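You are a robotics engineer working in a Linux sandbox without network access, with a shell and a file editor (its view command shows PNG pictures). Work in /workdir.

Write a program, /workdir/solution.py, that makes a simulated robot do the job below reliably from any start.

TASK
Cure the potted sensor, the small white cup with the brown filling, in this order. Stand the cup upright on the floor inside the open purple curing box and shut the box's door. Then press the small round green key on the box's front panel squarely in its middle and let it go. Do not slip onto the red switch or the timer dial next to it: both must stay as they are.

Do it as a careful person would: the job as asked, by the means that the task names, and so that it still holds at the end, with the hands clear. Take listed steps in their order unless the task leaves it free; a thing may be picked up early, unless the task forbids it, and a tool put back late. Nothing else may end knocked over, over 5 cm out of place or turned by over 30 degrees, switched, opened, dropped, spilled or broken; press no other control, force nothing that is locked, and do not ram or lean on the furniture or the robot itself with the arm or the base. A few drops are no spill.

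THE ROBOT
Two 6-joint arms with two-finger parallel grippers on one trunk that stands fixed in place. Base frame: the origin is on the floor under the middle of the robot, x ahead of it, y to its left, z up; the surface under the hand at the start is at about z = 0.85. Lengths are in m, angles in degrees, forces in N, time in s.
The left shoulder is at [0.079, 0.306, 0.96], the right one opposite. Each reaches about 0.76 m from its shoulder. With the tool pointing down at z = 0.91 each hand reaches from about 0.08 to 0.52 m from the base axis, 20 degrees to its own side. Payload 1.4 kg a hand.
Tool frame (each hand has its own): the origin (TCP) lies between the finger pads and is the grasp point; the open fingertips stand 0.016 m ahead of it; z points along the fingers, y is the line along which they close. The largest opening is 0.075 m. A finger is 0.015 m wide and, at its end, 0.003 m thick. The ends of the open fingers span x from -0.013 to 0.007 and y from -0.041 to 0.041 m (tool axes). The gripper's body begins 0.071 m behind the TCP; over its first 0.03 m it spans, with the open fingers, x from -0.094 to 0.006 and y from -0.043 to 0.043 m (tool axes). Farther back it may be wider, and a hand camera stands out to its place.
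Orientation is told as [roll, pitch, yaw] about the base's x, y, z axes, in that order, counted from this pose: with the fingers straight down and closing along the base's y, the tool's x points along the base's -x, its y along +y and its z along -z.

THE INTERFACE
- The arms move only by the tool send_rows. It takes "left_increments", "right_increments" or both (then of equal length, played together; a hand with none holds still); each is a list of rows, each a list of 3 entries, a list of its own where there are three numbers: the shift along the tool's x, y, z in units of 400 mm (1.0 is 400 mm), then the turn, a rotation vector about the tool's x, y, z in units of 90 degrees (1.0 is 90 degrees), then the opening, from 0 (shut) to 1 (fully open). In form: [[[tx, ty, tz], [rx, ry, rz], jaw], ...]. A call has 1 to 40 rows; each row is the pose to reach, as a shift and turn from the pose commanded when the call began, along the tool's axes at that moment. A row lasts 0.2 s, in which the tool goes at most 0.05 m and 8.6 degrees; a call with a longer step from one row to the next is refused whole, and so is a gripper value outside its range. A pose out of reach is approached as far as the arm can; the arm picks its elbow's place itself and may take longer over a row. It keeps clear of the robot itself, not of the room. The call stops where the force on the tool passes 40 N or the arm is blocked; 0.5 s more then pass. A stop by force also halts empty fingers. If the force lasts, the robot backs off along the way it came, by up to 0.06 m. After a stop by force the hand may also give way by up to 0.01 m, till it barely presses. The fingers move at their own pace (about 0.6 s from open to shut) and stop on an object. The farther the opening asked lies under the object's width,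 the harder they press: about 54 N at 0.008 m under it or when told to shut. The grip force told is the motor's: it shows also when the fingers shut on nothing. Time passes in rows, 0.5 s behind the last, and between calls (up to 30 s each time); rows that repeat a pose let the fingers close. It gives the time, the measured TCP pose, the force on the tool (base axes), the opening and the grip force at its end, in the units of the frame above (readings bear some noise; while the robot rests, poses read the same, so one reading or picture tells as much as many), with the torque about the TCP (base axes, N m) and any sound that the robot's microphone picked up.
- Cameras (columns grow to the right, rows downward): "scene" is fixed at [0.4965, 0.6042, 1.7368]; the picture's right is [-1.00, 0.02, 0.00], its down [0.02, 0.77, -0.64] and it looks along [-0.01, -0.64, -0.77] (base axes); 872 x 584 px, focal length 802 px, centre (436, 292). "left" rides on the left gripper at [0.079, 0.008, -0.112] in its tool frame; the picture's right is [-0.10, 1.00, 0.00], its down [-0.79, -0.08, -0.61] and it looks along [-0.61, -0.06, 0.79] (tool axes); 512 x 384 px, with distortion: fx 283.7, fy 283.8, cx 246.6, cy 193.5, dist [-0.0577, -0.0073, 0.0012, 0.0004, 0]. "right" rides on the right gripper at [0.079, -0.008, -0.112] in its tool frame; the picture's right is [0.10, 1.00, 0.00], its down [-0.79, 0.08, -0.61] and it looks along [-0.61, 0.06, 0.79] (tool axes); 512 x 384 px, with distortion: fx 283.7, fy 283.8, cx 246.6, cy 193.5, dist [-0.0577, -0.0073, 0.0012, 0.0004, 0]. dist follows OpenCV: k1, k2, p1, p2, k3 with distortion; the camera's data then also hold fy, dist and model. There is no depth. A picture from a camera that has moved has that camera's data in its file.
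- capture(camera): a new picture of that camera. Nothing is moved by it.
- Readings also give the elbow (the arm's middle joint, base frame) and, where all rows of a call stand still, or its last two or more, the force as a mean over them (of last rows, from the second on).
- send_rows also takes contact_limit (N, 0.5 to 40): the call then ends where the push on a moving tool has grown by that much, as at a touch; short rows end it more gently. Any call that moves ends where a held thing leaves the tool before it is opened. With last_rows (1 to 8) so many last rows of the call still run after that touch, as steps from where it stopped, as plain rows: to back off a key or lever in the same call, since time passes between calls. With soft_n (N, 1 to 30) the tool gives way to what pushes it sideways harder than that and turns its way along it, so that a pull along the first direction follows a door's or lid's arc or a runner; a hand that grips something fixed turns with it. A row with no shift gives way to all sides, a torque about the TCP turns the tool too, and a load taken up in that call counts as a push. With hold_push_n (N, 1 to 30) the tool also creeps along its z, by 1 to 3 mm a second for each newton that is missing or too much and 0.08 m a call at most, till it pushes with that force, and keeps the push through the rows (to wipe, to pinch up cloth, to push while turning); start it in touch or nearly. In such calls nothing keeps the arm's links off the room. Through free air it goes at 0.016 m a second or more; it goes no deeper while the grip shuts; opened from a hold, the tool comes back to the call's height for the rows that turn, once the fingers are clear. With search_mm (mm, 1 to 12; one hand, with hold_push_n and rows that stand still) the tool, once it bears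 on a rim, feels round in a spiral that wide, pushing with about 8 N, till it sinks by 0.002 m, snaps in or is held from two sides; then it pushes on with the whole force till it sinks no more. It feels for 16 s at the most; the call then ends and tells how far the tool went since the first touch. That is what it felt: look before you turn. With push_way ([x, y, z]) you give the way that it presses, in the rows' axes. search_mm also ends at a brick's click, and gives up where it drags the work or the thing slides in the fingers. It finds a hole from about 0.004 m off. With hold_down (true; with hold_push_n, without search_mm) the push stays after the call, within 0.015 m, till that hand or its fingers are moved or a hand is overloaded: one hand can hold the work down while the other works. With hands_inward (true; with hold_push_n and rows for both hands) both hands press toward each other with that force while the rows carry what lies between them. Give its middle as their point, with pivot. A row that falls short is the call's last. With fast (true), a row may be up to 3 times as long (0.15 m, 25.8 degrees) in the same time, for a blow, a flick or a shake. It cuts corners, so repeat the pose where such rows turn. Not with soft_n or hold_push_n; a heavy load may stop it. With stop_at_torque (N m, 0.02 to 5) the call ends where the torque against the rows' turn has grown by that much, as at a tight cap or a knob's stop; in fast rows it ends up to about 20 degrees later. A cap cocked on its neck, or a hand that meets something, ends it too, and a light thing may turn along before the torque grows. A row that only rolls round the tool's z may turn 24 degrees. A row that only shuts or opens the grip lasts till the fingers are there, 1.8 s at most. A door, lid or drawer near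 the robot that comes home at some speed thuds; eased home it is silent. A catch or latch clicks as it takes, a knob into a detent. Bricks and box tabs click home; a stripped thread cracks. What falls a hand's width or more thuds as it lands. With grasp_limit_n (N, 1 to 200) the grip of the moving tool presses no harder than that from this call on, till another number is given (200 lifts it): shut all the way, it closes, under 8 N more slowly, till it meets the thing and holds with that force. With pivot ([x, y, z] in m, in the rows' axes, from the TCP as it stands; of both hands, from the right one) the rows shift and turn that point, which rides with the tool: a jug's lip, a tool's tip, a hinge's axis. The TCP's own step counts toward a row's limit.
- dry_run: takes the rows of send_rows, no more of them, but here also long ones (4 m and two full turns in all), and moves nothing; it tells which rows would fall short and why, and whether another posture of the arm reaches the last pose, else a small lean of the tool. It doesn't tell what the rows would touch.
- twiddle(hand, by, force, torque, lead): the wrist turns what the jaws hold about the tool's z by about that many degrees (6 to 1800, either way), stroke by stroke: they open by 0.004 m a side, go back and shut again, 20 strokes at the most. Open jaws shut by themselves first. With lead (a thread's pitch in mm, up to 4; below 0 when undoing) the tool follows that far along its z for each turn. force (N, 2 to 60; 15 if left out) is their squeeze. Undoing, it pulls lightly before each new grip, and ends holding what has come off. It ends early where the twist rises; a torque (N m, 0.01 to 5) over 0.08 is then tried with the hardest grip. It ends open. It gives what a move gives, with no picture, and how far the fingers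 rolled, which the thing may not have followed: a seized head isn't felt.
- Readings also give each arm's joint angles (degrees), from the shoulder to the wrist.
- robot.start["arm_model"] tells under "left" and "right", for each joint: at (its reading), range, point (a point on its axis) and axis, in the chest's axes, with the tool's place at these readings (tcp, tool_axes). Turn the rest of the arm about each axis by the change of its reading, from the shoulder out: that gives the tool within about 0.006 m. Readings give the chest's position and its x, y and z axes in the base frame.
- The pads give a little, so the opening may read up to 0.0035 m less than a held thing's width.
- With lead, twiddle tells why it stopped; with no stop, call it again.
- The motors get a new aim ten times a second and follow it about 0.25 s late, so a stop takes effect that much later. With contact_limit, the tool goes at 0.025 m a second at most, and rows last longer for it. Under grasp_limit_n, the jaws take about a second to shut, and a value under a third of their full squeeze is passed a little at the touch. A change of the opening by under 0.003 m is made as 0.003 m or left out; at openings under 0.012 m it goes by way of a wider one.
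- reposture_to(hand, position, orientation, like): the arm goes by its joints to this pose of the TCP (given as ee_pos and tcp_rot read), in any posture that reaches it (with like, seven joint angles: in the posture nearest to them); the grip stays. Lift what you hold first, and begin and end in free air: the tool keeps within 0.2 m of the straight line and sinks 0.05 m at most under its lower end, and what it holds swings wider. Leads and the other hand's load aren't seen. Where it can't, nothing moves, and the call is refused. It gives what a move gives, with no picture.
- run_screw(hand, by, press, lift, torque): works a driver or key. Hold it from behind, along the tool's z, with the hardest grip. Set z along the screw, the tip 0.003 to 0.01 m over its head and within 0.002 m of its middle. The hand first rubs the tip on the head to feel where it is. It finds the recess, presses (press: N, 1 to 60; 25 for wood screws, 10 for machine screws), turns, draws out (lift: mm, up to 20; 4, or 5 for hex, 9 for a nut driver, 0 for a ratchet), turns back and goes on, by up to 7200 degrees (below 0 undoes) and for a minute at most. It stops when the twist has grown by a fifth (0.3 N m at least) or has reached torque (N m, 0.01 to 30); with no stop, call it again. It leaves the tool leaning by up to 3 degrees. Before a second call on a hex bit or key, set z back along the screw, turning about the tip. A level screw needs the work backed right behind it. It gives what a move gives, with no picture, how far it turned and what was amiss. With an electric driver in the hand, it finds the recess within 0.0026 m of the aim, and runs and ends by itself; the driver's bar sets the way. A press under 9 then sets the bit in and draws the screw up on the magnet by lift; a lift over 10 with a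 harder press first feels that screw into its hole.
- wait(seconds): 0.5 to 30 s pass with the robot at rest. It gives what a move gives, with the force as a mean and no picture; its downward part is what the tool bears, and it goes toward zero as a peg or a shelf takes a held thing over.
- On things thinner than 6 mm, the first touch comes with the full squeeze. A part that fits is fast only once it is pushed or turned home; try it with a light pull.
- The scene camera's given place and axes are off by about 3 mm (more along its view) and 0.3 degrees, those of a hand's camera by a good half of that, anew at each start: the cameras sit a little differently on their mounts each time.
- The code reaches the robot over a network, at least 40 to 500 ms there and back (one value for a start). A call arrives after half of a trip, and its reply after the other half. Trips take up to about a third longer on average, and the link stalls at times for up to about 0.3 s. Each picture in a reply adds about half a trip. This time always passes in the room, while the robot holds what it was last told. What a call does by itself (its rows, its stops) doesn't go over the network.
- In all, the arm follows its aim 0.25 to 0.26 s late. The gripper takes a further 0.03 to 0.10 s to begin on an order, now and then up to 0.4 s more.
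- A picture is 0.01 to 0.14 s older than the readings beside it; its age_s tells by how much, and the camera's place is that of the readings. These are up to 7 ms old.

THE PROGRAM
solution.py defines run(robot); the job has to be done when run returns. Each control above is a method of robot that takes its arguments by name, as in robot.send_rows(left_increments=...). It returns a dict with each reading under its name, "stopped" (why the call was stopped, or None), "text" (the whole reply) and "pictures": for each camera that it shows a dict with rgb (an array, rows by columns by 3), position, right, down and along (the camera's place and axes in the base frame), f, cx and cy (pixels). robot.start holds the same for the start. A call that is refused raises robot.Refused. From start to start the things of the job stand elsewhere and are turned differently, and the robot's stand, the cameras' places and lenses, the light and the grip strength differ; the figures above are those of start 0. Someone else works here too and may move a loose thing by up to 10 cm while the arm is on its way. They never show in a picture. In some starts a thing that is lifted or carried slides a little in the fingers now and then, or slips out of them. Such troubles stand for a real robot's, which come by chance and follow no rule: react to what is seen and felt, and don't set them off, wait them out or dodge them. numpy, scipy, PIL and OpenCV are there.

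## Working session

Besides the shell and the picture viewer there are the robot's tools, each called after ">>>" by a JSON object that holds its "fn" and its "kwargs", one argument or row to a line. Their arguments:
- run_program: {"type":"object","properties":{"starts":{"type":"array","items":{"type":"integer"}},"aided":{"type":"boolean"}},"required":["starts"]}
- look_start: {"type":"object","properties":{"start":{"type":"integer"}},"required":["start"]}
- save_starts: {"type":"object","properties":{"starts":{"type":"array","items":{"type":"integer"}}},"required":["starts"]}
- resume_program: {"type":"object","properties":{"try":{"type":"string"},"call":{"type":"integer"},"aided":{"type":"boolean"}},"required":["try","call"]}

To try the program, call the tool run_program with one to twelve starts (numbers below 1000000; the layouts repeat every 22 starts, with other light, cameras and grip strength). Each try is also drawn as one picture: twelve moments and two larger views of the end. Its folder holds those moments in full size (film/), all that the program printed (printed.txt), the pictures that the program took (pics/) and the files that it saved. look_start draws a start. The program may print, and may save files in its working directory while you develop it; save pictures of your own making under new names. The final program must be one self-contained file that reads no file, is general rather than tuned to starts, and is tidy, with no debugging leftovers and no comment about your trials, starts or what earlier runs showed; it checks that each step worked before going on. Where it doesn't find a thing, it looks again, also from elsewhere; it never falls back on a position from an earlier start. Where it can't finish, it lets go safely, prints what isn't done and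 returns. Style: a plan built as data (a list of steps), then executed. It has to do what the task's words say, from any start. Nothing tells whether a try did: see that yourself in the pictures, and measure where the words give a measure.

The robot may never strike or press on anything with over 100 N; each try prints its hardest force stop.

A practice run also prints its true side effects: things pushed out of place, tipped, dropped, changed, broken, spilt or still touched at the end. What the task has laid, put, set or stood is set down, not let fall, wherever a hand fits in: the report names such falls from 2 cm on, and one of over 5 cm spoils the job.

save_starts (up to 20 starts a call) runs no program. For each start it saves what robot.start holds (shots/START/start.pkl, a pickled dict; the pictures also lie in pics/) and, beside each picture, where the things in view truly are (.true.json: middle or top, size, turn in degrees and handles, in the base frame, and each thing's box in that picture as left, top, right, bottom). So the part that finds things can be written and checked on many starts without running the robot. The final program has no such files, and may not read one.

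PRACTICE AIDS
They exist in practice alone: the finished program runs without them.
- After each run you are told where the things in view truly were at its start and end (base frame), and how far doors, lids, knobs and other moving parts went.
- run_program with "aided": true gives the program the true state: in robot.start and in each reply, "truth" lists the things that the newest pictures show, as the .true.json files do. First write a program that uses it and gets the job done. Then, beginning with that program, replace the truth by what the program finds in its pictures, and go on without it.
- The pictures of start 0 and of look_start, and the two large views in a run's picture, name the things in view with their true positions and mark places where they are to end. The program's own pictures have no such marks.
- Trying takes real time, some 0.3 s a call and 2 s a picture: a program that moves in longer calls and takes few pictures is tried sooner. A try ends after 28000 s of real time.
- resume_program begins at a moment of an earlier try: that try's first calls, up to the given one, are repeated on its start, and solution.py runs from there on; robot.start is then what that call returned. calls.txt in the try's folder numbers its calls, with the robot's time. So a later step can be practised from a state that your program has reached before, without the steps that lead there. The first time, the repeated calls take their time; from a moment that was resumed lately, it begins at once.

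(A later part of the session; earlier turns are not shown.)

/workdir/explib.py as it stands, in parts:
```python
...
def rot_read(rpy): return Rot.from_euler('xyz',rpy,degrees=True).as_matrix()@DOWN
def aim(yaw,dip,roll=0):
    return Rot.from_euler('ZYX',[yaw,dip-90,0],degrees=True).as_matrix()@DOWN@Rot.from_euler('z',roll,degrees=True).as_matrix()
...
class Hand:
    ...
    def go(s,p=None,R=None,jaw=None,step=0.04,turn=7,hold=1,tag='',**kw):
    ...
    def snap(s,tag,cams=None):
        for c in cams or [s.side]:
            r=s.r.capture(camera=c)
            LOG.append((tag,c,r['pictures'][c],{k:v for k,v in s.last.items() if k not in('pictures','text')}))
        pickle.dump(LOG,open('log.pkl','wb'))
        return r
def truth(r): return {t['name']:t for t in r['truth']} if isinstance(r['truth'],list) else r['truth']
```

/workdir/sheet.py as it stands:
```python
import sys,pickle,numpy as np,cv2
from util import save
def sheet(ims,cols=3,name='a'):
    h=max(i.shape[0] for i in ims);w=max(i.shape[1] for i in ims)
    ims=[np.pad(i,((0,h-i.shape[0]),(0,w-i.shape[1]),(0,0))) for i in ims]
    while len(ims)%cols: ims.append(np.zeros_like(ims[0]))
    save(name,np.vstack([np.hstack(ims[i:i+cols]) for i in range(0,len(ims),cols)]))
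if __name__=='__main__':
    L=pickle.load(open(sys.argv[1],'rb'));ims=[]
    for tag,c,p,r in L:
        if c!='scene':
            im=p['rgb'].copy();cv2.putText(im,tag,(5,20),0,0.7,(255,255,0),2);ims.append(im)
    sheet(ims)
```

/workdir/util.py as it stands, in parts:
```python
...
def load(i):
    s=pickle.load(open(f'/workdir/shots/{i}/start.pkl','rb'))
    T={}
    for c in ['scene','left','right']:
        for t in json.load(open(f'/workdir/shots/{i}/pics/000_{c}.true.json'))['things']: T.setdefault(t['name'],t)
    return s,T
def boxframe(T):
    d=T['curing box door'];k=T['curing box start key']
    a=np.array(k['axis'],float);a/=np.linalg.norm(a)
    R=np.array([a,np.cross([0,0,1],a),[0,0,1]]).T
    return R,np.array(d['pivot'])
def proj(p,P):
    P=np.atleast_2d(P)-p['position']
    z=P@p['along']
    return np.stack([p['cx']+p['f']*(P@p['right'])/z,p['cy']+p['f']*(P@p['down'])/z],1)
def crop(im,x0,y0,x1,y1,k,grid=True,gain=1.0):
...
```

View /workdir/v/a.png

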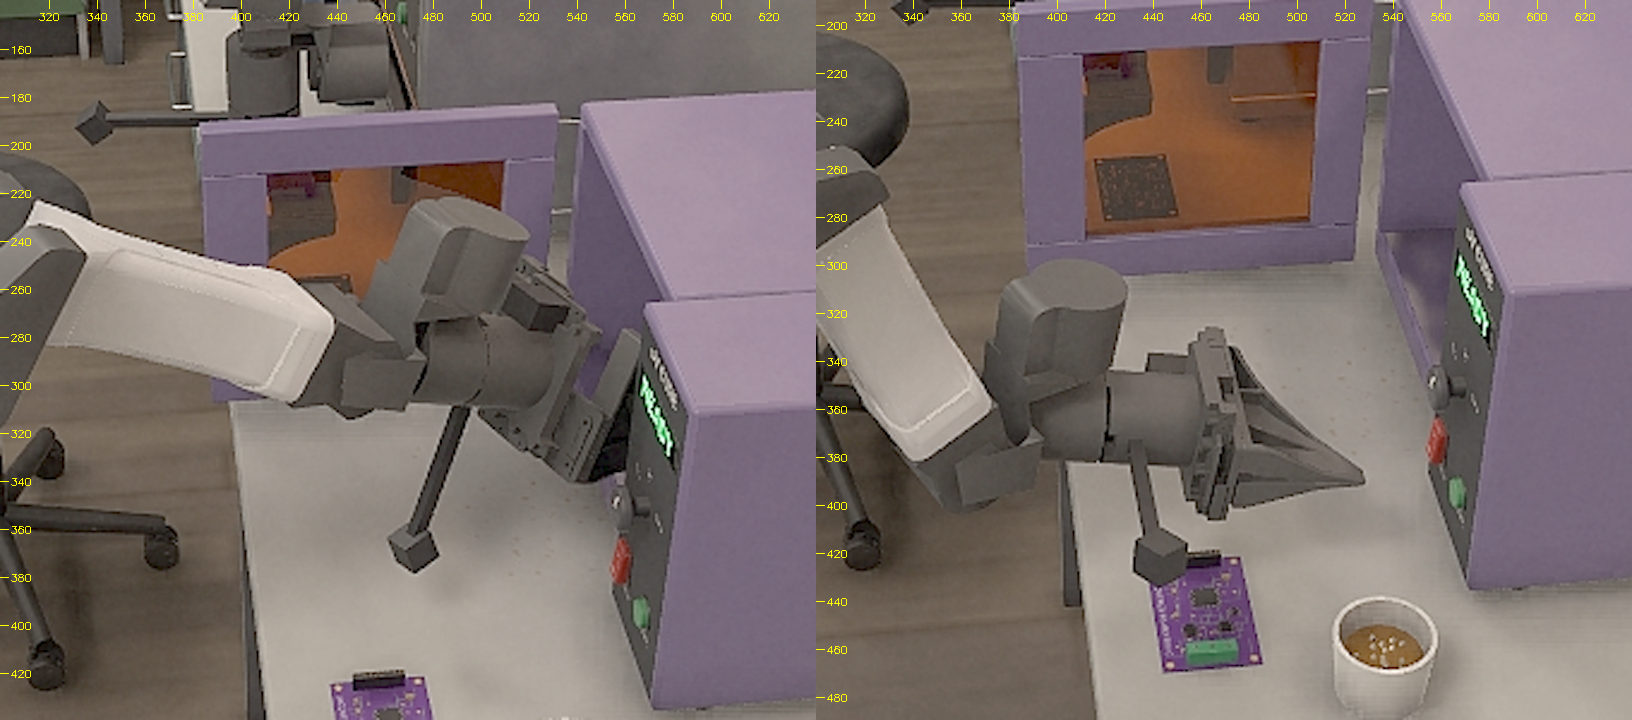

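```bash
cd /workdir; python3 -c "
from util import *
from sheet import sheet
L=pickle.load(open('runs/004_start13/log.pkl','rb'))
S={t:p for t,c,p,r in L if c!='scene'}
def pur(rgb):
    a=cv2.GaussianBlur(rgb.astype(np.float32),(0,0),1.0)
    r,g,b=a[...,0],a[...,1],a[...,2]
    return (0.3*r+0.7*b-g)/(a.mean(2)+12)
ims=[]
for im in [S['d']['rgb'],S['h']['rgb'],S['f']['rgb']]+[load(i)[0]['pictures']['scene']['rgb'][100:484,60:572] for i in (9,15,8)]:
    p=pur(im);ims.append(np.repeat(np.clip(100+p*500,0,255).astype(np.uint8)[...,None],3,2))
sheet(ims)
for i in range(0,40,2):
    s,T=load(i);R,o=boxframe(T);p=s['pictures']['scene']
    out=[]
    for P in [(0.12,-0.12,0.24),(-0.08,-0.2,0)]:
        u=proj(p,o+R@P)[0].astype(int)
        out.append(p['rgb'][u[1]-3:u[1]+4,u[0]-3:u[0]+4].reshape(-1,3).mean(0).round() if u[1]<580 else None)
    print(i,out,round(p['f']))
"
```

```text
0 [array([105.,  85., 108.]), array([115., 108.,  96.])] 802
2 [array([109.,  85., 109.]), array([122., 111.,  99.])] 615
4 [array([103.,  84., 112.]), array([120., 116., 109.])] 802
6 [array([106.,  86., 113.]), array([118., 115., 105.])] 527
8 [array([100.,  84., 111.]), array([113., 111., 102.])] 802
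10 [array([132., 105., 137.]), array([156., 145., 131.])] 564
12 [array([102.,  83., 106.]), array([120., 112.,  97.])] 615
14 [array([117.,  91., 112.]), array([124., 109.,  95.])] 584
16 [array([111.,  91., 108.]), array([113., 107.,  95.])] 671
18 [array([132., 106., 127.]), array([140., 130., 114.])] 787
20 [array([143., 120., 142.]), array([143., 141., 129.])] 744
22 [array([135., 109., 134.]), array([147., 136., 120.])] 703
24 [array([118.,  94., 121.]), array([135., 125., 112.])] 640
26 [array([109.,  88., 121.]), array([120., 117., 113.])] 802
28 [array([119.,  93., 124.]), array([137., 126., 117.])] 576
30 [array([107.,  81., 103.]), array([118., 108.,  98.])] 802
32 [array([ 97.,  79., 106.]), array([110., 107., 100.])] 802
34 [array([113.,  91., 112.]), array([52., 42., 58.])] 802
36 [array([99., 75., 98.]), array([106.,  96.,  88.])] 637
38 [array([100.,  84., 113.]), array([112., 110., 102.])] 630
```

View /workdir/v/a.png

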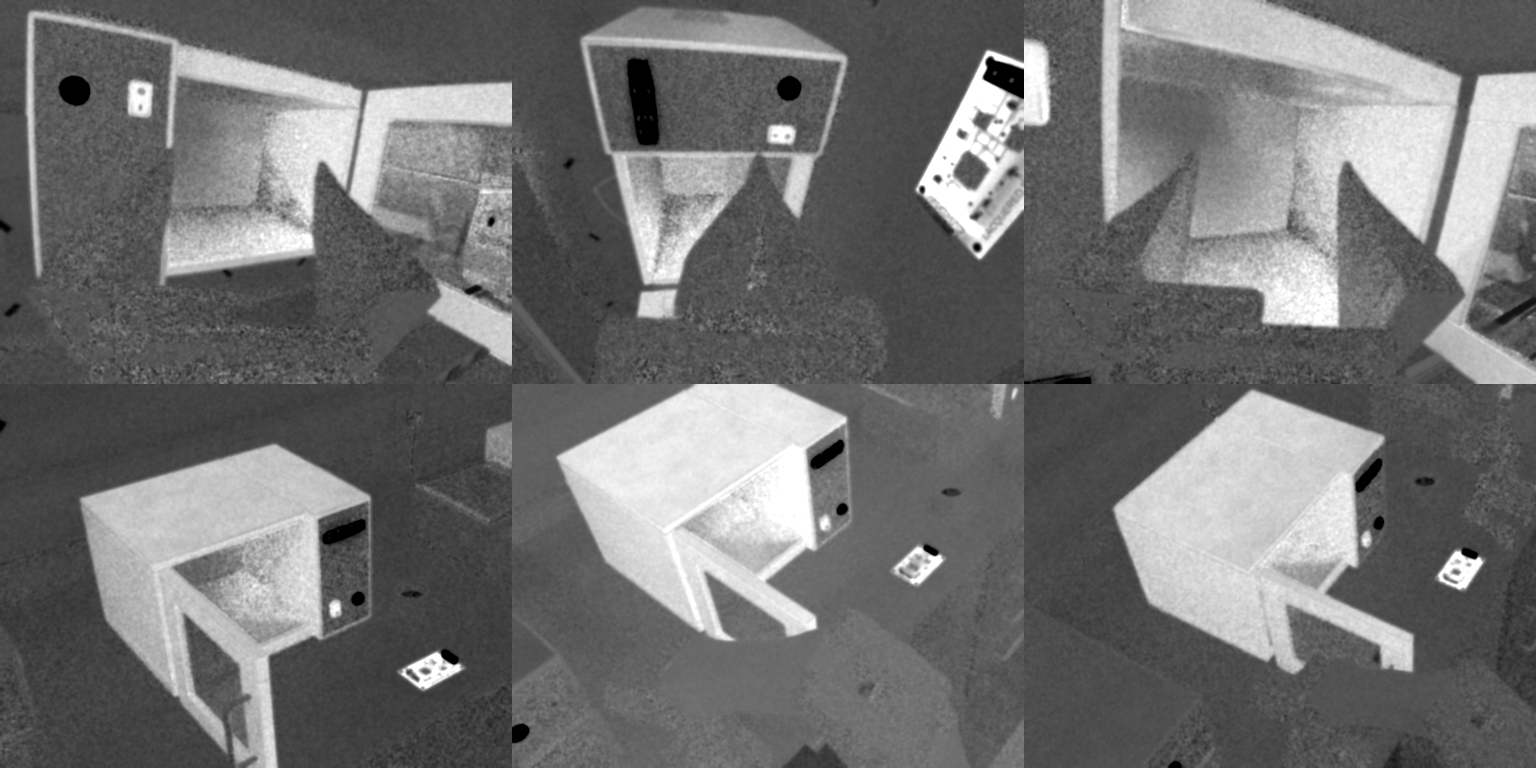

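```bash
cd /workdir; cat > ba.py <<'E'
from util import *
from scipy.spatial.transform import Rotation as Rot
from scipy.optimize import least_squares
from scipy.ndimage import map_coordinates
import sys
D=dict(XF=0.018,XB=0.272,YL=-0.005,YW=-0.017,YC=-0.255,YR=-0.355,ZB=0.01,ZF=0.035,ZR=0.228,ZT=0.24,XC=0.0,PM=0.003,
       DT=0.014,D0=0.005,D1=0.251,DZ0=0.013,DZ1=0.239,W0=0.04,W1=0.205,WZ0=0.045,WZ1=0.2,DX=0.0)
N=list(D)
def blocks(d):
    g=type('g',(),d)
    return [((g.XF,g.YC,g.ZB),(g.XB,g.YL,g.ZF),1,0),((g.XF,g.YC,g.ZR),(g.XB,g.YL,g.ZT),1,0),((g.XF,g.YW,g.ZB),(g.XB,g.YL,g.ZT),1,0),
      ((g.XC,g.YR,g.ZB),(g.XB,g.YC,g.ZT),1,0),((g.XB-0.012,g.YC,g.ZB),(g.XB,g.YL,g.ZT),1,0),
      ((g.XF+0.02,g.YC+0.0005,g.ZF),(g.XB-0.012,g.YW-0.0005,g.ZR),np.nan,0),
      ((g.XC-0.0005,g.YR+g.PM,g.ZB+g.PM),(g.XC,g.YC-g.PM,g.ZT-g.PM),0,0),
      ((g.DX,-g.D1,g.DZ0),(g.DT,-g.D0,g.WZ0),1,1),((g.DX,-g.D1,g.WZ1),(g.DT,-g.D0,g.DZ1),1,1),((g.DX,-g.W0,g.DZ0),(g.DT,-g.D0,g.DZ1),1,1),((g.DX,-g.D1,g.DZ0),(g.DT,-g.W1,g.DZ1),1,1),
      ((g.DX+0.005,-g.W1,g.WZ0),(g.DT-0.005,-g.W0,g.WZ1),0,1)]
def rz(a): return Rot.from_euler('z',a,degrees=True).as_matrix()
def samples(d,door):
    P=[];T=[];R=rz(-door)
    for (lo,hi,m,dr),(lo0,hi0,_,_) in zip(blocks(d),blocks(D)):
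        if np.isnan(m) or (m==0 and dr): continue
        lo=np.array(lo);hi=np.array(hi)
        for ax in range(3):
            n=int((hi0[ax]-lo0[ax])/0.007)
            if n<3: continue
            t=(np.arange(n)+.5)/n
            for c in range(4):
                u=np.zeros((n,3));u[:,ax]=t;u[:,(ax+1)%3]=c&1;u[:,(ax+2)%3]=c>>1
                p=lo+u*(hi-lo);e=np.tile(np.eye(3)[ax],(n,1))
                P.append(p@R.T if dr else p);T.append(e@R.T if dr else e)
    return np.vstack(P),np.vstack(T)
def cast(d,door,o,V):
    best=np.full(len(V),np.inf);mat=np.zeros(len(V));R=rz(-door)
    for lo,hi,m,dr in blocks(d):
        oo,vv=(o@R,V@R) if dr else (o,V)
        a=(np.array(lo)-oo)/vv;b=(np.array(hi)-oo)/vv
        t0=np.minimum(a,b).max(1);t1=np.maximum(a,b).min(1)
        h=(t0<t1)&(t0>0)&(t0<best);best[h]=t0[h];mat[h]=m
    return best,mat
class Cam:
    def __init__(s,p,R,o):
        s.p=p;s.o=R.T@(p['position']-o);s.A=R.T@np.array([p['right'],p['down'],p['along']]).T
        s.A=Rot.from_matrix(s.A).as_matrix()
        a=cv2.GaussianBlur(p['rgb'].astype(np.float32),(0,0),0.9);s.ch=0.15*a[...,0]+0.85*a[...,2]-a[...,1]
        s.x=np.zeros(6)
    def pose(s,x): return s.o+x[:3],Rot.from_rotvec(x[3:]).as_matrix()@s.A
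    def proj(s,P,x):
        o,A=s.pose(x);q=(P-o)@A;z=np.maximum(q[:,2],1e-3);u=q[:,0]/z;v=q[:,1]/z;p=s.p
        if 'dist' in p:
            k1,k2,p1,p2,k3=p['dist'];r=np.minimum(u*u+v*v,2);k=1+k1*r+k2*r*r
            u,v=u*k+2*p1*u*v+p2*(r+2*u*u),v*k+p1*(r+2*v*v)+2*p2*u*v
        return np.stack([p['cx']+p['f']*u,p['cy']+p.get('fy',p['f'])*v],1)
    def match(s,d,door,rad):
        P,T=samples(d,door);o,A=s.pose(s.x);V=P-o;n=np.cross(T,V);n/=np.linalg.norm(n,axis=1)[:,None]
        t1,m1=cast(d,door,o,V+n*0.0012);t2,m2=cast(d,door,o,V-n*0.0012)
        u=s.proj(P,s.x);H,W=s.ch.shape
        ok=(np.abs(m1-m2)==1)&(np.minimum(t1,t2)>0.96)&(u[:,0]>4)&(u[:,0]<W-4)&(u[:,1]>4)&(u[:,1]<H-4)
        if 'dist' in s.p: ok&=(u[:,1]<140)|((u[:,1]<250)&((u[:,0]<30)|(u[:,0]>440)|(np.abs(u[:,0]-247)>80)&s.shut))
        i=np.where(ok)[0];u=u[i]
        e=s.proj(P[i]+T[i]*1e-3,s.x)-u;e/=np.linalg.norm(e,axis=1)[:,None];nn=np.stack([-e[:,1],e[:,0]],1)
        nn*=(np.sign(((s.proj(P[i]+n[i]*1e-3,s.x)-u)*nn).sum(1))*(m1-m2)[i])[:,None]
        k=np.arange(-rad-1,rad+1.01,0.5);g=u[:,None,None]+k[None,:,None,None]*nn[:,None,None]+np.array([-3,-1.5,0,1.5,3])[None,None,:,None]*e[:,None,None]
        pr=map_coordinates(s.ch,[g[...,1],g[...,0]],order=1,mode='nearest').mean(2);gr=pr[:,4:]-pr[:,:-4]
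        j=gr.argmax(1);top=gr.max(1);w=np.clip(gr-0.6*top[:,None],0,None)*(np.abs(np.arange(gr.shape[1])-j[:,None])<5)
        off=(w*k[2:-2]).sum(1)/(w.sum(1)+1e-9);good=(top>4)&(j>0)&(j<gr.shape[1]-1)
        s.i=i[good];s.u=(u+off[:,None]*nn)[good];s.n=nn[good];s.all=u
    def res(s,P,x): return ((s.proj(P[s.i],x)-s.u)*s.n).sum(1)
def fitcam(c,d,door,rads,sig):
    P,_=samples(d,door)
    for rad in rads:
        c.match(d,door,rad)
        c.x=least_squares(lambda x:np.r_[c.res(P,x)/3,x/sig],c.x,loss='soft_l1',f_scale=0.1*max(1,rad/3),x_scale=0.01).x
def draw(c,k=1):
    im=crop(c.p['rgb'],0,0,c.ch.shape[1],c.ch.shape[0],k,False,1.5)
    for u in c.all: cv2.circle(im,tuple(((u+.5)*k).astype(int)),1,(255,0,0),-1)
    for u in c.u: cv2.circle(im,tuple(((u+.5)*k).astype(int)),1,(0,255,0),-1)
    return im
if __name__=='__main__':
    C=[]
    for i in range(40):
        s,T=load(i);R,o=boxframe(T);c=Cam(s['pictures']['scene'],R,o);c.shut=False;C.append(c)
    d=dict(D);sig=np.array([.003]*3+[.005]*3)
    for it,rads in enumerate([(10,5),(4,),(3,),(3,),(2,),(2,)]):
        for c in C: fitcam(c,d,90,rads,sig)
        # joint Gauss-Newton step with the cameras eliminated
        v=np.array([d[n] for n in N]);P0=samples(d,90)[0];dP=[samples(dict(zip(N,v+1e-4*e)),90)[0] for e in np.eye(len(N))]
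        Hh=np.eye(len(N))/0.01**2;b=(np.array([D[n] for n in N])-v)/0.01**2
        for c in C:
            r=c.res(P0,c.x);w=1/(1+(r/0.5)**2)/1.0
            Jd=np.array([(c.res(p,c.x)-r)/1e-4 for p in dP]).T;Jc=np.array([(c.res(P0,c.x+1e-5*e)-r)/1e-5 for e in np.eye(6)]).T
            Hcc=Jc.T@(w[:,None]*Jc)+np.diag(1/sig**2);Hdc=Jd.T@(w[:,None]*Jc);gc=-Jc.T@(w*r)-c.x/sig**2
            Hh+=Jd.T@(w[:,None]*Jd)-Hdc@np.linalg.solve(Hcc,Hdc.T);b+=-Jd.T@(w*r)-Hdc@np.linalg.solve(Hcc,gc)
        d=dict(zip(N,v+np.linalg.solve(Hh,b)))
        print(it,np.median(np.abs(np.concatenate([c.res(P0,c.x) for c in C]))))
    print({k:round(float(x),4) for k,x in d.items()})
    X=np.array([c.x for c in C]);print(X.mean(0),X.std(0))
    pickle.dump(d,open('dims.pkl','wb'))
E
time python3 ba.py
```

```text
0 0.6120572913805544
1 0.18155982284362676
2 0.1415216398437455
3 0.1314585378817043
4 0.13413336661060343
5 0.13756198982796153
{'XF': 0.0194, 'XB': 0.278, 'YL': -0.0014, 'YW': -0.0159, 'YC': -0.2522, 'YR': -0.36, 'ZB': 0.0093, 'ZF': 0.0124, 'ZR': 0.2206, 'ZT': 0.2384, 'XC': 0.0005, 'PM': 0.0049, 'DT': 0.016, 'D0': -0.0001, 'D1': 0.2464, 'DZ0': 0.0116, 'DZ1': 0.2398, 'W0': 0.035, 'W1': 0.2023, 'WZ0': 0.0537, 'WZ1': 0.2041, 'DX': 0.0015}
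[-5.02258569e-05 -6.97272675e-05  2.16285117e-05 -7.82681175e-04
  1.07982668e-04 -2.51726823e-04] [0.00251995 0.00256391 0.00253893 0.00269124 0.00315537 0.00302608]
real	0m6.857s
user	0m6.162s
sys	0m0.362s
```

```bash
cd /workdir; cat > hb.py <<'E'
from ba import *
from sheet import sheet
from explib import rot_read
d=dict(XF=0.018,XB=0.278,YL=0,YW=-0.015,YC=-0.25,YR=-0.36,ZB=0.01,ZF=0.035,ZR=0.225,ZT=0.24,XC=0.0,PM=0.004,DT=0.015,D0=0.001,D1=0.247,DZ0=0.012,DZ1=0.24,W0=0.035,W1=0.203,WZ0=0.053,WZ1=0.204,DX=0.0)
L=pickle.load(open(sys.argv[1],'rb'));R,o=boxframe(load(int(sys.argv[2]))[1]);ims=[]
for tag,cam,p,r in L:
    if cam=='scene':continue
    c=Cam(p,R,o);c.shut=r[cam+'_opening']<0.02
    fitcam(c,d,90,(25,15,10,6,4,3,3),np.array([.02]*3+[.1]*3))
    tcp=R.T@(r[cam+'_ee_pos']-o);Q=R.T@rot_read(r[cam+'_tcp_rot'])
    dR=Rot.from_rotvec(c.x[3:]).as_matrix();t=c.o+c.x[:3]+dR@(tcp-c.o)
    print(tag,len(c.i),round(np.median(np.abs(c.res(samples(d,90)[0],c.x))),2),'tcp err',np.round((t-tcp)*1e3,1),'rot',np.round(np.degrees(c.x[3:]),1),'in tool',np.round(Q.T@(t-tcp)*1e3,1),np.round(np.degrees(Q.T@c.x[3:]),1),r[cam+'_joint angles'])
    ims.append(draw(c))
sheet(ims[:9])
E
python3 hb.py runs/004_start13/log.pkl 13
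```

```text
a 118 0.22 tcp err [-11.3  -5.4   2.4] rot [-0.3 -0.9  0.8] in tool [ 6.5 -4.9 -9.8] [-0.3 -0.9 -0.8] [3.4, -1.7, 0.0, 109.0, 28.3, 90.4, 0.3]
b 48 0.22 tcp err [ 2.1  0.4 -2.1] rot [-0.4 -0.7  0.5] in tool [-0.   0.3  3. ] [-0.  -0.7 -0.6] [3.4, 11.9, 0.0, 109.3, 14.5, 90.3, 0.2]
c 178 0.28 tcp err [-6.5  5.2 -0.3] rot [-1.  -1.1 -0.9] in tool [ 2.6  7.4 -2.6] [ 1.5 -0.6 -0.5] [24.9, -4.9, 0.0, 122.8, 12.0, 89.8, 0.2]
d 187 0.34 tcp err [-7.   2.4  6.7] rot [-0.9  1.  -0.5] in tool [-3.8  5.2 -7.7] [ 0.6  1.2 -0.1] [24.9, 9.9, 0.0, 123.8, -18.4, 89.9, 0.0]
e 86 0.19 tcp err [ 0.6 -0.2 -0.3] rot [-0.8 -0.8  1.2] in tool [ 0.1 -0.4  0.5] [-0.6 -0.4 -1.4] [25.1, 28.2, 0.0, 101.4, -15.2, 90.0, 0.0]
f 64 0.2 tcp err [ 1.6 -0.6 -0.4] rot [-0.8 -0.5  1.4] in tool [-0.1 -1.2  1.3] [-0.9 -0.1 -1.5] [25.2, 39.6, 0.0, 82.6, -7.9, 90.0, 0.0]
g 191 0.3 tcp err [-7.3  2.6 -1.1] rot [-1.5 -1.5 -1.4] in tool [ 2.6 -2.3 -7. ] [-1.5 -1.6 -1.2] [16.8, 10.0, 0.0, 152.7, -62.5, 106.4, 92.7]
h 284 0.28 tcp err [-6.3 -3.4  1.8] rot [-1.  -0.8  0.4] in tool [ 3.4 -0.8 -6.5] [ 0.7 -0.2 -1.1] [32.9, 15.9, 0.0, 143.5, -57.8, 122.3, -83.3]
i 239 0.28 tcp err [-5.5 -0.6  2.4] rot [-1.  -0.7  0.6] in tool [ 0.6 -1.4 -5.8] [ 0.7 -0.4 -1. ] [26.5, 32.0, 0.0, 127.9, -58.9, 116.3, -84.8]
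```

View /workdir/v/a.png

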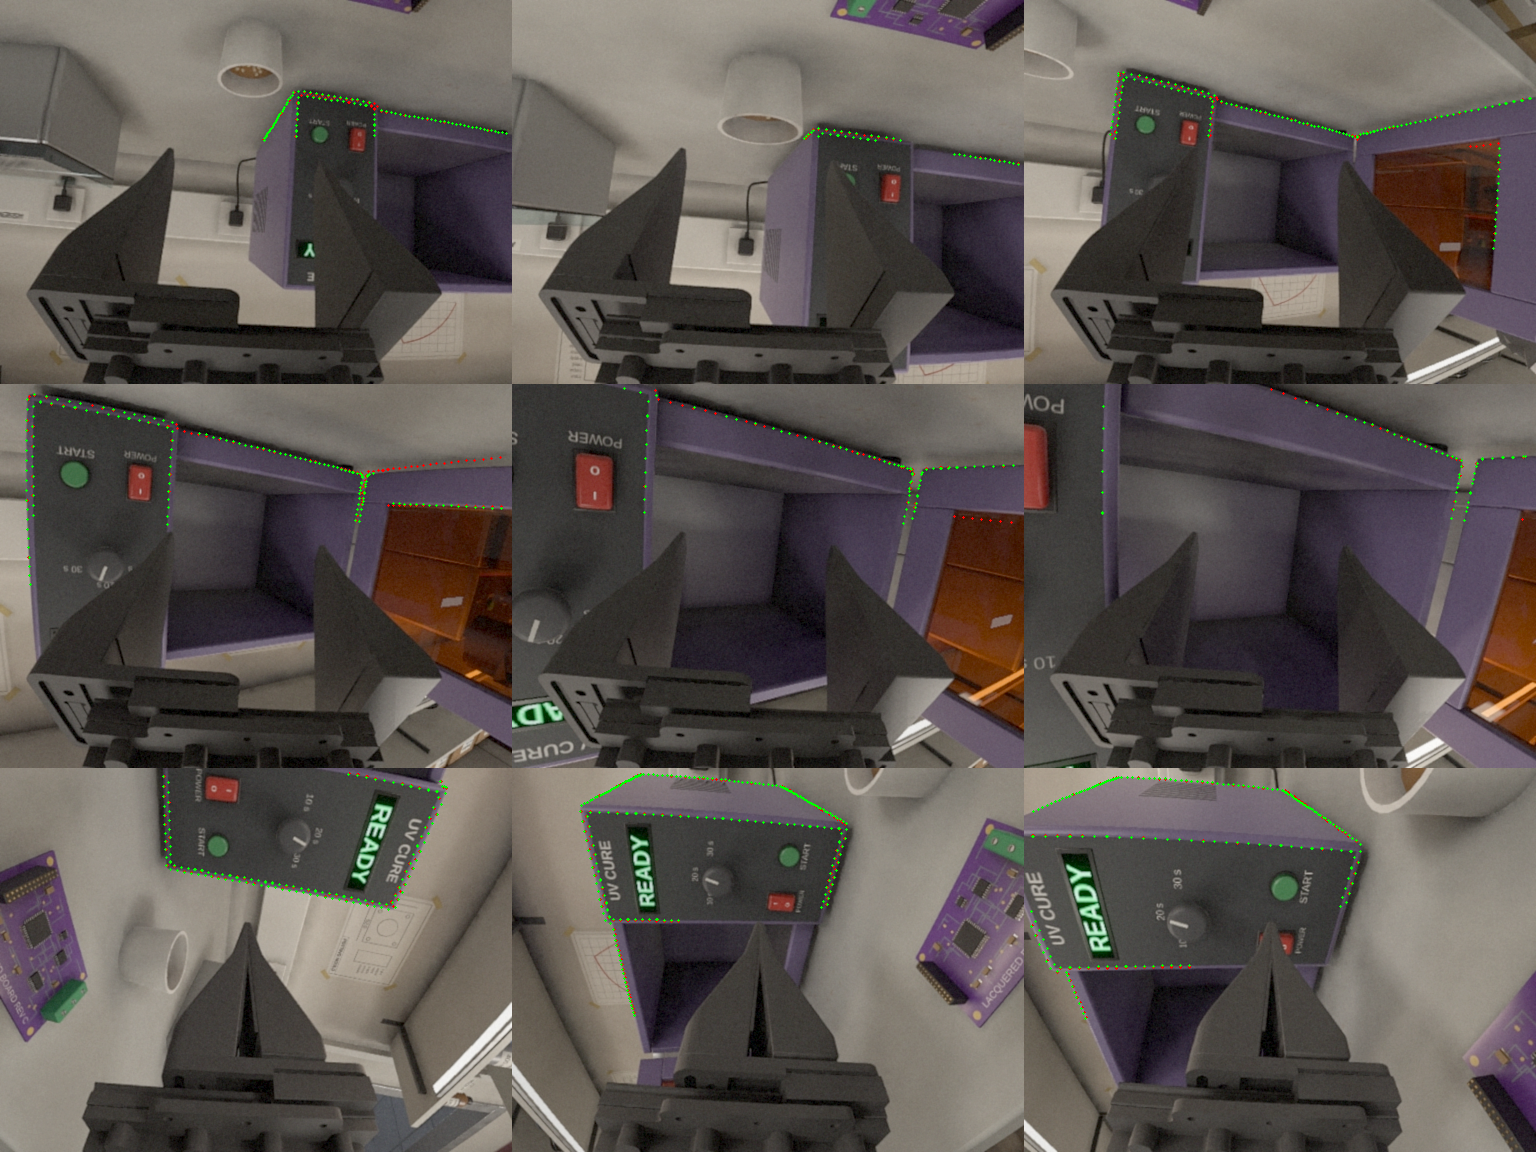

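```bash
cd /workdir; cat > e2.py <<'E'
def run(robot):
    h=Hand(robot,'right');l=Hand(robot,'left');O=np.array([0.632,0.15,0.85])
    h.go(h.p+[-0.02,0,0.08])
    cup=np.array([0.565,-0.27,0.888])
    R=aim(3,45)
    h.go(cup-R[:,2]*0.10+[0,0,0.0],R)
    h.go(cup-R[:,2]*0.04,R); h.snap('pre45')
    h.go(cup,R,step=0.01); h.snap('at45')
    h.go(jaw=0,grasp_limit_n=10,hold=6); h.snap('grip45')
    h.go(h.p+[0,0,0.03],step=0.01); h.snap('lift45')
    R=aim(25,45); S=O+[-0.07,-0.21,0.038]
    h.go(S+[0,0,0.03],R,step=0.02); h.snap('over')
    h.go(S-[0,0,0.015],step=0.004,contact_limit=3); h.snap('down')
    h.go(jaw=1,hold=4)
    h.go(h.p-R[:,2]*0.07+[0,0,0.01])
    R=aim(25,31)
    h.go(S-R[:,2]*0.08+[0,0,0.015],R); h.snap('pre31')
    h.go(S+[0,0,0.002],step=0.01); h.snap('at31',['right','scene'])
    h.go(jaw=0,hold=6)
    h.go(h.p+[0,0,0.05],step=0.01); h.snap('lift31')
    R=aim(23,28); G=O+[0.062,-0.15,0.075]
    r=h.go(G+[0,0,0.01],R,step=0.015); h.snap('in',['right','scene'])
    h.go(G-[0,0,0.02],step=0.004,contact_limit=3); h.snap('set')
    h.go(jaw=1,hold=4)
    h.go(h.p-aim(23,0)[:,2]*0.14+[0,0,0.02],step=0.02); r=h.snap('out',['right','scene']); print(truth(r)['potted sensor cup'])
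    h.go([0.4,-0.3,1.0],aim(0,45),jaw=0,grasp_limit_n=200)
    l.go(jaw=0,hold=3); l.go(l.p+[-0.02,0,0.1]); l.go([0.38,0.25,1.07],aim(-20,15))
    def dp(a,off=0.0):
        Rd=Rot.from_euler('z',-a,degrees=True).as_matrix()
        Rt=aim(np.interp(a,[0,90],[-15,-35]),15)
        return O+Rd@[off,-0.215,0.215]-Rt[:,2]*0.016,Rt
    l.go(*dp(90,-0.03)); l.snap('door')
    for a in (80,60,40,25,12,6,3,1,0,-2,-4,-6,-9):
        r=l.go(*dp(a),step=0.012); print(a,[ (k,v) for k,v in r.items() if 'sound' in k or 'hear' in k],truth(robot.capture(camera='scene'))['curing box door']['now'] if a<45 else '')
    l.snap('shut',['left','scene'])
    l.go(l.p+[-0.12,0.05,0]); l.go([0.38,0.3,1.05],aim(0,45))
    R=aim(0,8,-90);K=np.array([0.626,-0.177,0.912])
    h.go(K+[-0.12,0,0.04],R); h.snap('key1')
    P=K-R@[-0.003,0,0.016]
    h.go(P+[-0.03,0,0]); h.snap('key2')
    for d in (-0.008,-0.002,0.004,0.008,0.012,0.016,0.022):
        r=h.go(P+[d,0,0],step=0.004); print(d,[ (k,v) for k,v in r.items() if 'sound' in k or 'hear' in k],truth(h.snap('k%g'%d))['curing box start key']['now'])
    h.go(P+[-0.08,0,0.01]); h.snap('after',['right','scene'])
E
cat explib.py e2.py > solution.py
```

```text
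(no output)
```

>>> {"fn": "run_program", "kwargs": {
  "starts": [13],
  "aided": true
}}

```text
start 13: the program ran to its end; ended at 101 s after 88 calls; force stops 0; side effects: none; picture: runs/005_start13/film.png
truly, at the start (base frame, m): potted sensor cup middle [0.565, -0.27, 0.873], turned -45.0 degrees; curing box floor top [0.76, 0.018, 0.885], turned -90.0 degrees; curing box door middle [0.504, 0.143, 0.976], turned to 90.0 degrees (shut 0.0, open 110.0); curing box start key middle [0.63, -0.177, 0.912], slid to -0.0 (shut 0.0, open 0.003); curing box power switch middle [0.628, -0.13, 0.912], turned to 7.0 degrees (shut -7.0, open 7.0); curing box timer dial middle [0.619, -0.155, 0.978], turned to 20.0 degrees (shut -70.0, open 70.0); loaded board middle [0.48, 0.27, 0.851], turned -90.0 degrees; lacquered board middle [0.47, -0.2, 0.856], turned -90.0 degrees; reflow oven profile dial middle [0.557, 0.51, 1.015], turned to -70.0 degrees (shut -70.0, open 70.0); reflow oven drawer middle [0.621, 0.56, 0.909], slid to 0.0 (shut 0.0, open 0.23); vacuum chamber lid middle [0.718, -0.57, 0.97], turned to -0.0 degrees (shut 0.0, open 100.0)
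truly, at the end (base frame, m): curing box door middle [0.639, 0.022, 0.976], turned to 0.0 degrees (shut 0.0, open 110.0); curing box start key middle [0.63, -0.177, 0.912], slid to -0.0 (shut 0.0, open 0.003); curing box power switch middle [0.628, -0.13, 0.912], turned to 7.0 degrees (shut -7.0, open 7.0); curing box timer dial middle [0.619, -0.155, 0.978], turned to 20.0 degrees (shut -70.0, open 70.0); lacquered board middle [0.47, -0.2, 0.856], turned -90.0 degrees; loaded board middle [0.48, 0.27, 0.851], turned -90.0 degrees; reflow oven profile dial middle [0.557, 0.51, 1.015], turned to -70.0 degrees (shut -70.0, open 70.0); uv curing box middle [0.771, -0.03, 0.97], turned -90.0 degrees; reflow oven drawer middle [0.621, 0.56, 0.909], slid to 0.0 (shut 0.0, open 0.23); vacuum chamber lid middle [0.718, -0.57, 0.97], turned to -0.0 degrees (shut 0.0, open 100.0)
truly, parts that move: curing box door turns from 0 (shut) to 110 (open) degrees: 90 at the start, 0 to 90 on the way, 0 at the end; curing box start key slides from 0 (shut) to 3 (open) mm: -0 at the start, -0 to 3 on the way, -0 at the end; curing box power switch turns from -7 (shut) to 7 (open) degrees: 7 at the start, 7 to 7 on the way, 7 at the end; curing box timer dial turns from -70 (shut) to 70 (open) degrees: 20 at the start, 20 to 20 on the way, 20 at the end; reflow oven profile dial turns from -70 (shut) to 70 (open) degrees: -70 at the start, -70 to -70 on the way, -70 at the end; reflow oven drawer slides from 0 (shut) to 230 (open) mm: 0 at the start, 0 to 0 on the way, 0 at the end; vacuum chamber lid turns from 0 (shut) to 100 (open) degrees: -0 at the start, -0 to -0 on the way, -0 at the end
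5.7 stop None []
1 [] 0.0
 left t 70.2 cmd [ 0.6171 -0.061   1.0691] err mm [-3.2 -0.7  5.2] deg [-0.3 -0.5 -0.2] F [-6.9, 4.5, -2.2] open 0.0 35.2 stop None []
0 [] 0.0
 left t 71.6 cmd [ 0.6246 -0.0609  1.0691] err mm [-6.6 -0.9  5.8] deg [ 0.1  0.1 -0.2] F [-9.5, 6.8, -2.8] open 0.0 35.0 stop None []
-2 [] -0.0
 left t 73.0 cmd [ 0.6321 -0.0605  1.0691] err mm [-13.6  -1.3   5.8] deg [ 1.   1.2 -0.3] F [-12.9, 7.0, -1.7] open 0.0 35.0 stop None []
-4 [] -0.0
 left t 74.4 cmd [ 0.6395 -0.0598  1.0691] err mm [-20.6 -15.6  -6.7] deg [ 1.2  2.9 -3.2] F [-2.9, -1.7, 0.2] open 0.0 35.5 stop None []
-6 [] -0.0
 left t 75.8 cmd [ 0.6507 -0.0584  1.0691] err mm [-30.6 -26.9  -9.9] deg [ 1.4  4.4 -5.7] F [-11.1, 1.7, -0.8] open 0.0 35.5 stop None []
-9 [] -0.0
 left t 78.5 cmd [ 0.5307 -0.0084  1.0691] err mm [ 2.7 -0.4 -4.8] deg [ 0.6  0.7 -0.4] F [4.6, -4.2, 0.7] open 0.0 35.3 stop None []
 left t 81.2 cmd [0.38 0.3  1.05] err mm [ 0.1  0.4 -3.2] deg [-0.1  0.3  0.5] F [0.6, -0.1, -0.7] open 0.0 35.8 stop None []
 right t 84.9 cmd [ 0.506 -0.177  0.952] err mm [-0.1 -0.4 -3.9] deg [ 0.7 -0.7 -0.9] F [-1.3, -1.9, 3.2] open 0.0 35.4 stop None []
 right t 86.7 cmd [ 0.5802 -0.18    0.9142] err mm [0.  2.5 3.4] deg [ 1.3 -1.8 -0.6] F [-3.0, -1.3, 2.1] open 0.0 35.0 stop None []
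 right t 89.1 cmd [ 0.6022 -0.18    0.9142] err mm [0.7 3.3 3.9] deg [ 1.3 -1.8 -0.6] F [-4.0, -0.2, 1.3] open 0.0 35.0 stop None []
-0.008 [] -0.0
 right t 90.7 cmd [ 0.6082 -0.18    0.9142] err mm [0.6 3.3 4.5] deg [ 1.4 -1.8 -0.6] F [-3.5, -1.1, 2.9] open 0.0 35.6 stop None []
-0.002 [] -0.0
 right t 92.3 cmd [ 0.6142 -0.18    0.9142] err mm [0.5 3.7 4.8] deg [ 1.4 -1.8 -0.6] F [-5.0, -1.6, 2.3] open 0.0 35.9 stop None []
0.004 [] 0.0004
 right t 93.9 cmd [ 0.6182 -0.18    0.9142] err mm [-1.   3.6  4.4] deg [ 1.3 -1.8 -0.7] F [-7.5, -0.9, 2.5] open 0.0 35.5 stop None []
0.008 [('heard', 'click')] 0.003
 right t 95.5 cmd [ 0.6222 -0.18    0.9142] err mm [-4.7  3.6  4.2] deg [ 1.2 -1.8 -0.9] F [-12.1, -1.6, 2.5] open 0.0 35.5 stop None []
0.012 [] 0.003
 right t 97.1 cmd [ 0.6262 -0.18    0.9142] err mm [-8.   4.   4.1] deg [ 1.1 -1.8 -1.8] F [-18.2, -2.1, 3.9] open 0.0 35.1 stop None []
0.016 [] 0.003
 right t 98.7 cmd [ 0.6322 -0.18    0.9142] err mm [-13.5   4.1   3.9] deg [ 0.6 -1.9 -3.3] F [-23.9, -2.5, 6.0] open 0.0 34.7 stop None []
0.022 [] 0.003
 right t 100.5 cmd [ 0.5302 -0.18    0.9242] err mm [ 4.6  4.  -6.4] deg [ 0.1 -0.4 -0.2] F [3.1, 1.6, -3.1] open 0.0 35.6 stop None []
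```

```bash
cd /workdir; grep -v '^\(left_\|right_\|chest\|clock\|right joints\)' runs/005_start13/printed.txt | cut -c1-200 | head -52 | sed 's/stop None \[\]//; s/cmd//'; python3 - <<'E'
import pickle,cv2,sys
sys.path.insert(0,'/workdir')
from sheet import sheet
L=pickle.load(open('/workdir/runs/005_start13/log.pkl','rb'));ims=[]
for tag,c,p,r in L:
    if c!='scene' and tag in ('pre45','at45','lift45','pre31','at31','lift31','in','set','out','shut','k0.008','after'):
        im=p['rgb'].copy();cv2.putText(im,tag,(5,20),0,0.7,(255,255,0),2);ims.append(im)
sheet(ims)
E
```

```text
 right t 1.4  [ 0.3773 -0.2994  0.9645] err mm [-0.2  0.2 -5.8] deg [-0.   0.8  0.1] F [1.2, 0.0, -2.1] open 0.0749 0.0 
 right t 3.8  [ 0.4944 -0.2737  0.9587] err mm [-0.1 -2.4 -4. ] deg [-0.1  0.8 -0.1] F [5.0, -0.5, 0.7] open 0.0749 0.0 
 right t 5.1  [ 0.5368 -0.2715  0.9163] err mm [-4.9 -1.6 -0.4] deg [-0.1  0.5 -0.1] F [-5.2, -1.3, 0.9] open 0.0749 0.0 
 right t 7.1  [ 0.565 -0.27   0.888] err mm [-4.4 -1.3  0.2] deg [-0.1  0.5 -0.1] F [-4.7, -0.3, -0.2] open 0.0749 0.0 
 right t 10.5  [ 0.565 -0.27   0.888] err mm [-2.3 -1.2  1. ] deg [-0.1  0.1 -0.1] F [-4.0, -0.6, 0.1] open 0.0589 10.2 
 right t 12.5  [ 0.565 -0.27   0.918] err mm [ -5.6  -1.2 -14.5] deg [-0.2  2.   0. ] F [1.6, -1.1, -2.5] open 0.0589 10.5 
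 right t 15.9  [ 0.562 -0.06   0.918] err mm [-2.7 -1.5 -2.3] deg [-0.1  0.3 -0.1] F [-4.3, -2.8, -1.4] open 0.0589 10.0 
 right t 17.5  [ 0.562 -0.06   0.873] err mm [-3.8 -2.5 39. ] deg [-0.4  0.9 -0.1] F [-0.1, -1.6, -0.5] open 0.0589 10.5 stop stopped in row 3 (right hand): the force on the tool changed by as much
stopped in row 3 (right hand): the force on the tool changed by as much as was asked; the commanded pose now lies on the row's line, as far along as the tool got
 right t 19.7  [ 0.5582 -0.0625  0.912 ] err mm [-0.1  0.1  0. ] deg [-0.1 -0.  -0.1] F [1.1, 0.9, 0.6] open 0.0749 0.0 
 right t 21.0  [ 0.5133 -0.0834  0.9715] err mm [5.2 1.8 0.4] deg [ 0.4 -1.  -0.1] F [3.0, 0.9, 0.8] open 0.0749 0.1 
 right t 22.5  [ 0.4999 -0.089   0.9442] err mm [ 1.9  0.2 -3.1] deg [ 0.1  0.2 -0.1] F [3.7, 2.3, -0.4] open 0.0749 0.1 
 right t 25.5  [ 0.562 -0.06   0.89 ] err mm [-2.2 -0.7  1.8] deg [ 0.1  0.2 -0.2] F [-4.2, -0.8, 0.8] open 0.0749 0.1 
 right t 29.4  [ 0.562 -0.06   0.89 ] err mm [-2.  -0.6  2. ] deg [ 0.   0.  -0.2] F [-3.8, -2.2, 0.2] open 0.0582 10.8 
 right t 31.5  [ 0.562 -0.06   0.94 ] err mm [ -3.1  -0.9 -15.2] deg [-0.6  1.5 -0.2] F [0.5, 0.4, -3.2] open 0.0582 10.6 
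 right t 34.7  [0.694 0.    0.935] err mm [-1.1  0.2  1.2] deg [-0.2  0.1  0.2] F [-12.2, -6.1, -2.8] open 0.0582 10.4 
 right t 36.5  [0.694 0.    0.905] err mm [-2.3 -1.2 29. ] deg [-0.4  0.8  0.3] F [-16.3, -8.0, -2.8] open 0.0582 11.1 stop stopped in row 2 (right hand): the force on the tool changed by as much a
stopped in row 2 (right hand): the force on the tool changed by as much as was asked; the commanded pose now lies on the row's line, as far along as the tool got
 right t 39.1  [ 0.6917 -0.0012  0.934 ] err mm [-0.2 -0.2  2.9] deg [-0.1  0.2  0. ] F [-5.4, -2.4, -1.0] open 0.0749 0.0 
 right t 41.6  [ 0.5628 -0.0559  0.954 ] err mm [ 4.3  2.  -7.4] deg [ 0.  -0.5 -0.2] F [4.6, 2.1, 0.1] open 0.0749 0.1 
{'name': 'potted sensor cup', 'centre': [0.686, -0.004, 0.908], 'size': [0.06, 0.057, 0.045], 'yaw': -24.0, 'tilt': 0, 'foot_top_z': [0.885, 0.93]}
 right t 44.7  [ 0.4 -0.3  1. ] err mm [ 5.1  5.2 -5.1] deg [ 0.5 -1.8 -0.5] F [2.9, 0.3, 0.9] open 0.0 35.4 
 left t 46.8  [0.3977 0.3022 0.8861] err mm [0.  0.2 0. ] deg [0. 0. 0.] F [0.6, 0.0, -1.1] open 0.0 35.8 
 left t 48.3  [0.3777 0.3022 0.9861] err mm [-1.6 -0.5 -6.3] deg [ 0.   0.9 -0. ] F [0.8, 0.5, -1.8] open 0.0 35.3 
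 left t 51.4  [0.38 0.25 1.07] err mm [-0.3 -0.6  0.7] deg [ 0.3  0.3 -0.1] F [3.4, -0.5, 2.9] open 0.0 35.8 
 left t 52.9  [0.4043 0.1889 1.0691] err mm [-2.8  2.7 -4.9] deg [-0.1  1.1  0.7] F [-2.0, 1.4, -1.2] open 0.0 35.6 
 left t 55.4  [0.4073 0.121  1.0691] err mm [-2.4  2.2 -5.5] deg [ 0.5  0.6 -0.1] F [-2.3, 1.7, -1.2] open 0.0 35.7 
80 [] 
 left t 57.7  [0.4322 0.0498 1.0691] err mm [-1.7  3.2 -4.4] deg [0.9 0.3 0.1] F [-2.9, 2.5, -1.9] open 0.0 34.8 
60 [] 
 left t 60.0  [ 0.4797 -0.0084  1.0691] err mm [-1.   3.2 -0.6] deg [ 0.3  0.1 -0. ] F [-2.7, 2.9, -1.2] open 0.0 35.8 
40 [] 40.5
 left t 62.2  [ 0.5267 -0.0394  1.0691] err mm [-2.4  2.1  1.3] deg [-0.1 -0.3 -0.2] F [-3.9, 4.8, -0.9] open 0.0 35.6 
25 [] 25.6
 left t 64.4  [ 0.5726 -0.0556  1.0691] err mm [-3.1 -0.8  3.2] deg [ 0.2 -0.2 -0.5] F [-5.6, 5.5, -3.0] open 0.0 35.8 
12 [] 12.8
 left t 66.0  [ 0.5947 -0.0595  1.0691] err mm [-3.2 -1.1  4. ] deg [-0.1 -0.4 -0.5] F [-9.4, 7.5, -2.2] open 0.0 35.0 
6 [] 6.9
 left t 67.4  [ 0.6059 -0.0605  1.0691] err mm [-3.2 -0.5  4.1] deg [-0.1 -0.4 -0.3] F [-6.4, 5.1, -1.2] open 0.0 35.2 
3 [('heard', 'click')] 0.0
 left t 68.8  [ 0.6133 -0.0609  1.0691] err mm [-3.5 -1.7  5.7] deg [-0.3 -0.4 -0.3] F [-6.7, 5.1, -2.2] open 0.0 35.7 
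1 [] 0.0
 left t 70.2  [ 0.6171 -0.061   1.0691] err mm [-3.2 -0.7  5.2] deg [-0.3 -0.5 -0.2] F [-6.9, 4.5, -2.2] open 0.0 35.2 
0 [] 0.0
 left t 71.6  [ 0.6246 -0.0609  1.0691] err mm [-6.6 -0.9  5.8] deg [ 0.1  0.1 -0.2] F [-9.5, 6.8, -2.8] open 0.0 35.0 
-2 [] -0.0
 left t 73.0  [ 0.6321 -0.0605  1.0691] err mm [-13.6  -1.3   5.8] deg [ 1.   1.2 -0.3] F [-12.9, 7.0, -1.7] open 0.0 35.0 
-4 [] -0.0
 left t 74.4  [ 0.6395 -0.0598  1.0691] err mm [-20.6 -15.6  -6.7] deg [ 1.2  2.9 -3.2] F [-2.9, -1.7, 0.2] open 0.0 35.5 
-6 [] -0.0
 left t 75.8  [ 0.6507 -0.0584  1.0691] err mm [-30.6 -26.9  -9.9] deg [ 1.4  4.4 -5.7] F [-11.1, 1.7, -0.8] open 0.0 35.5 
-9 [] -0.0
```

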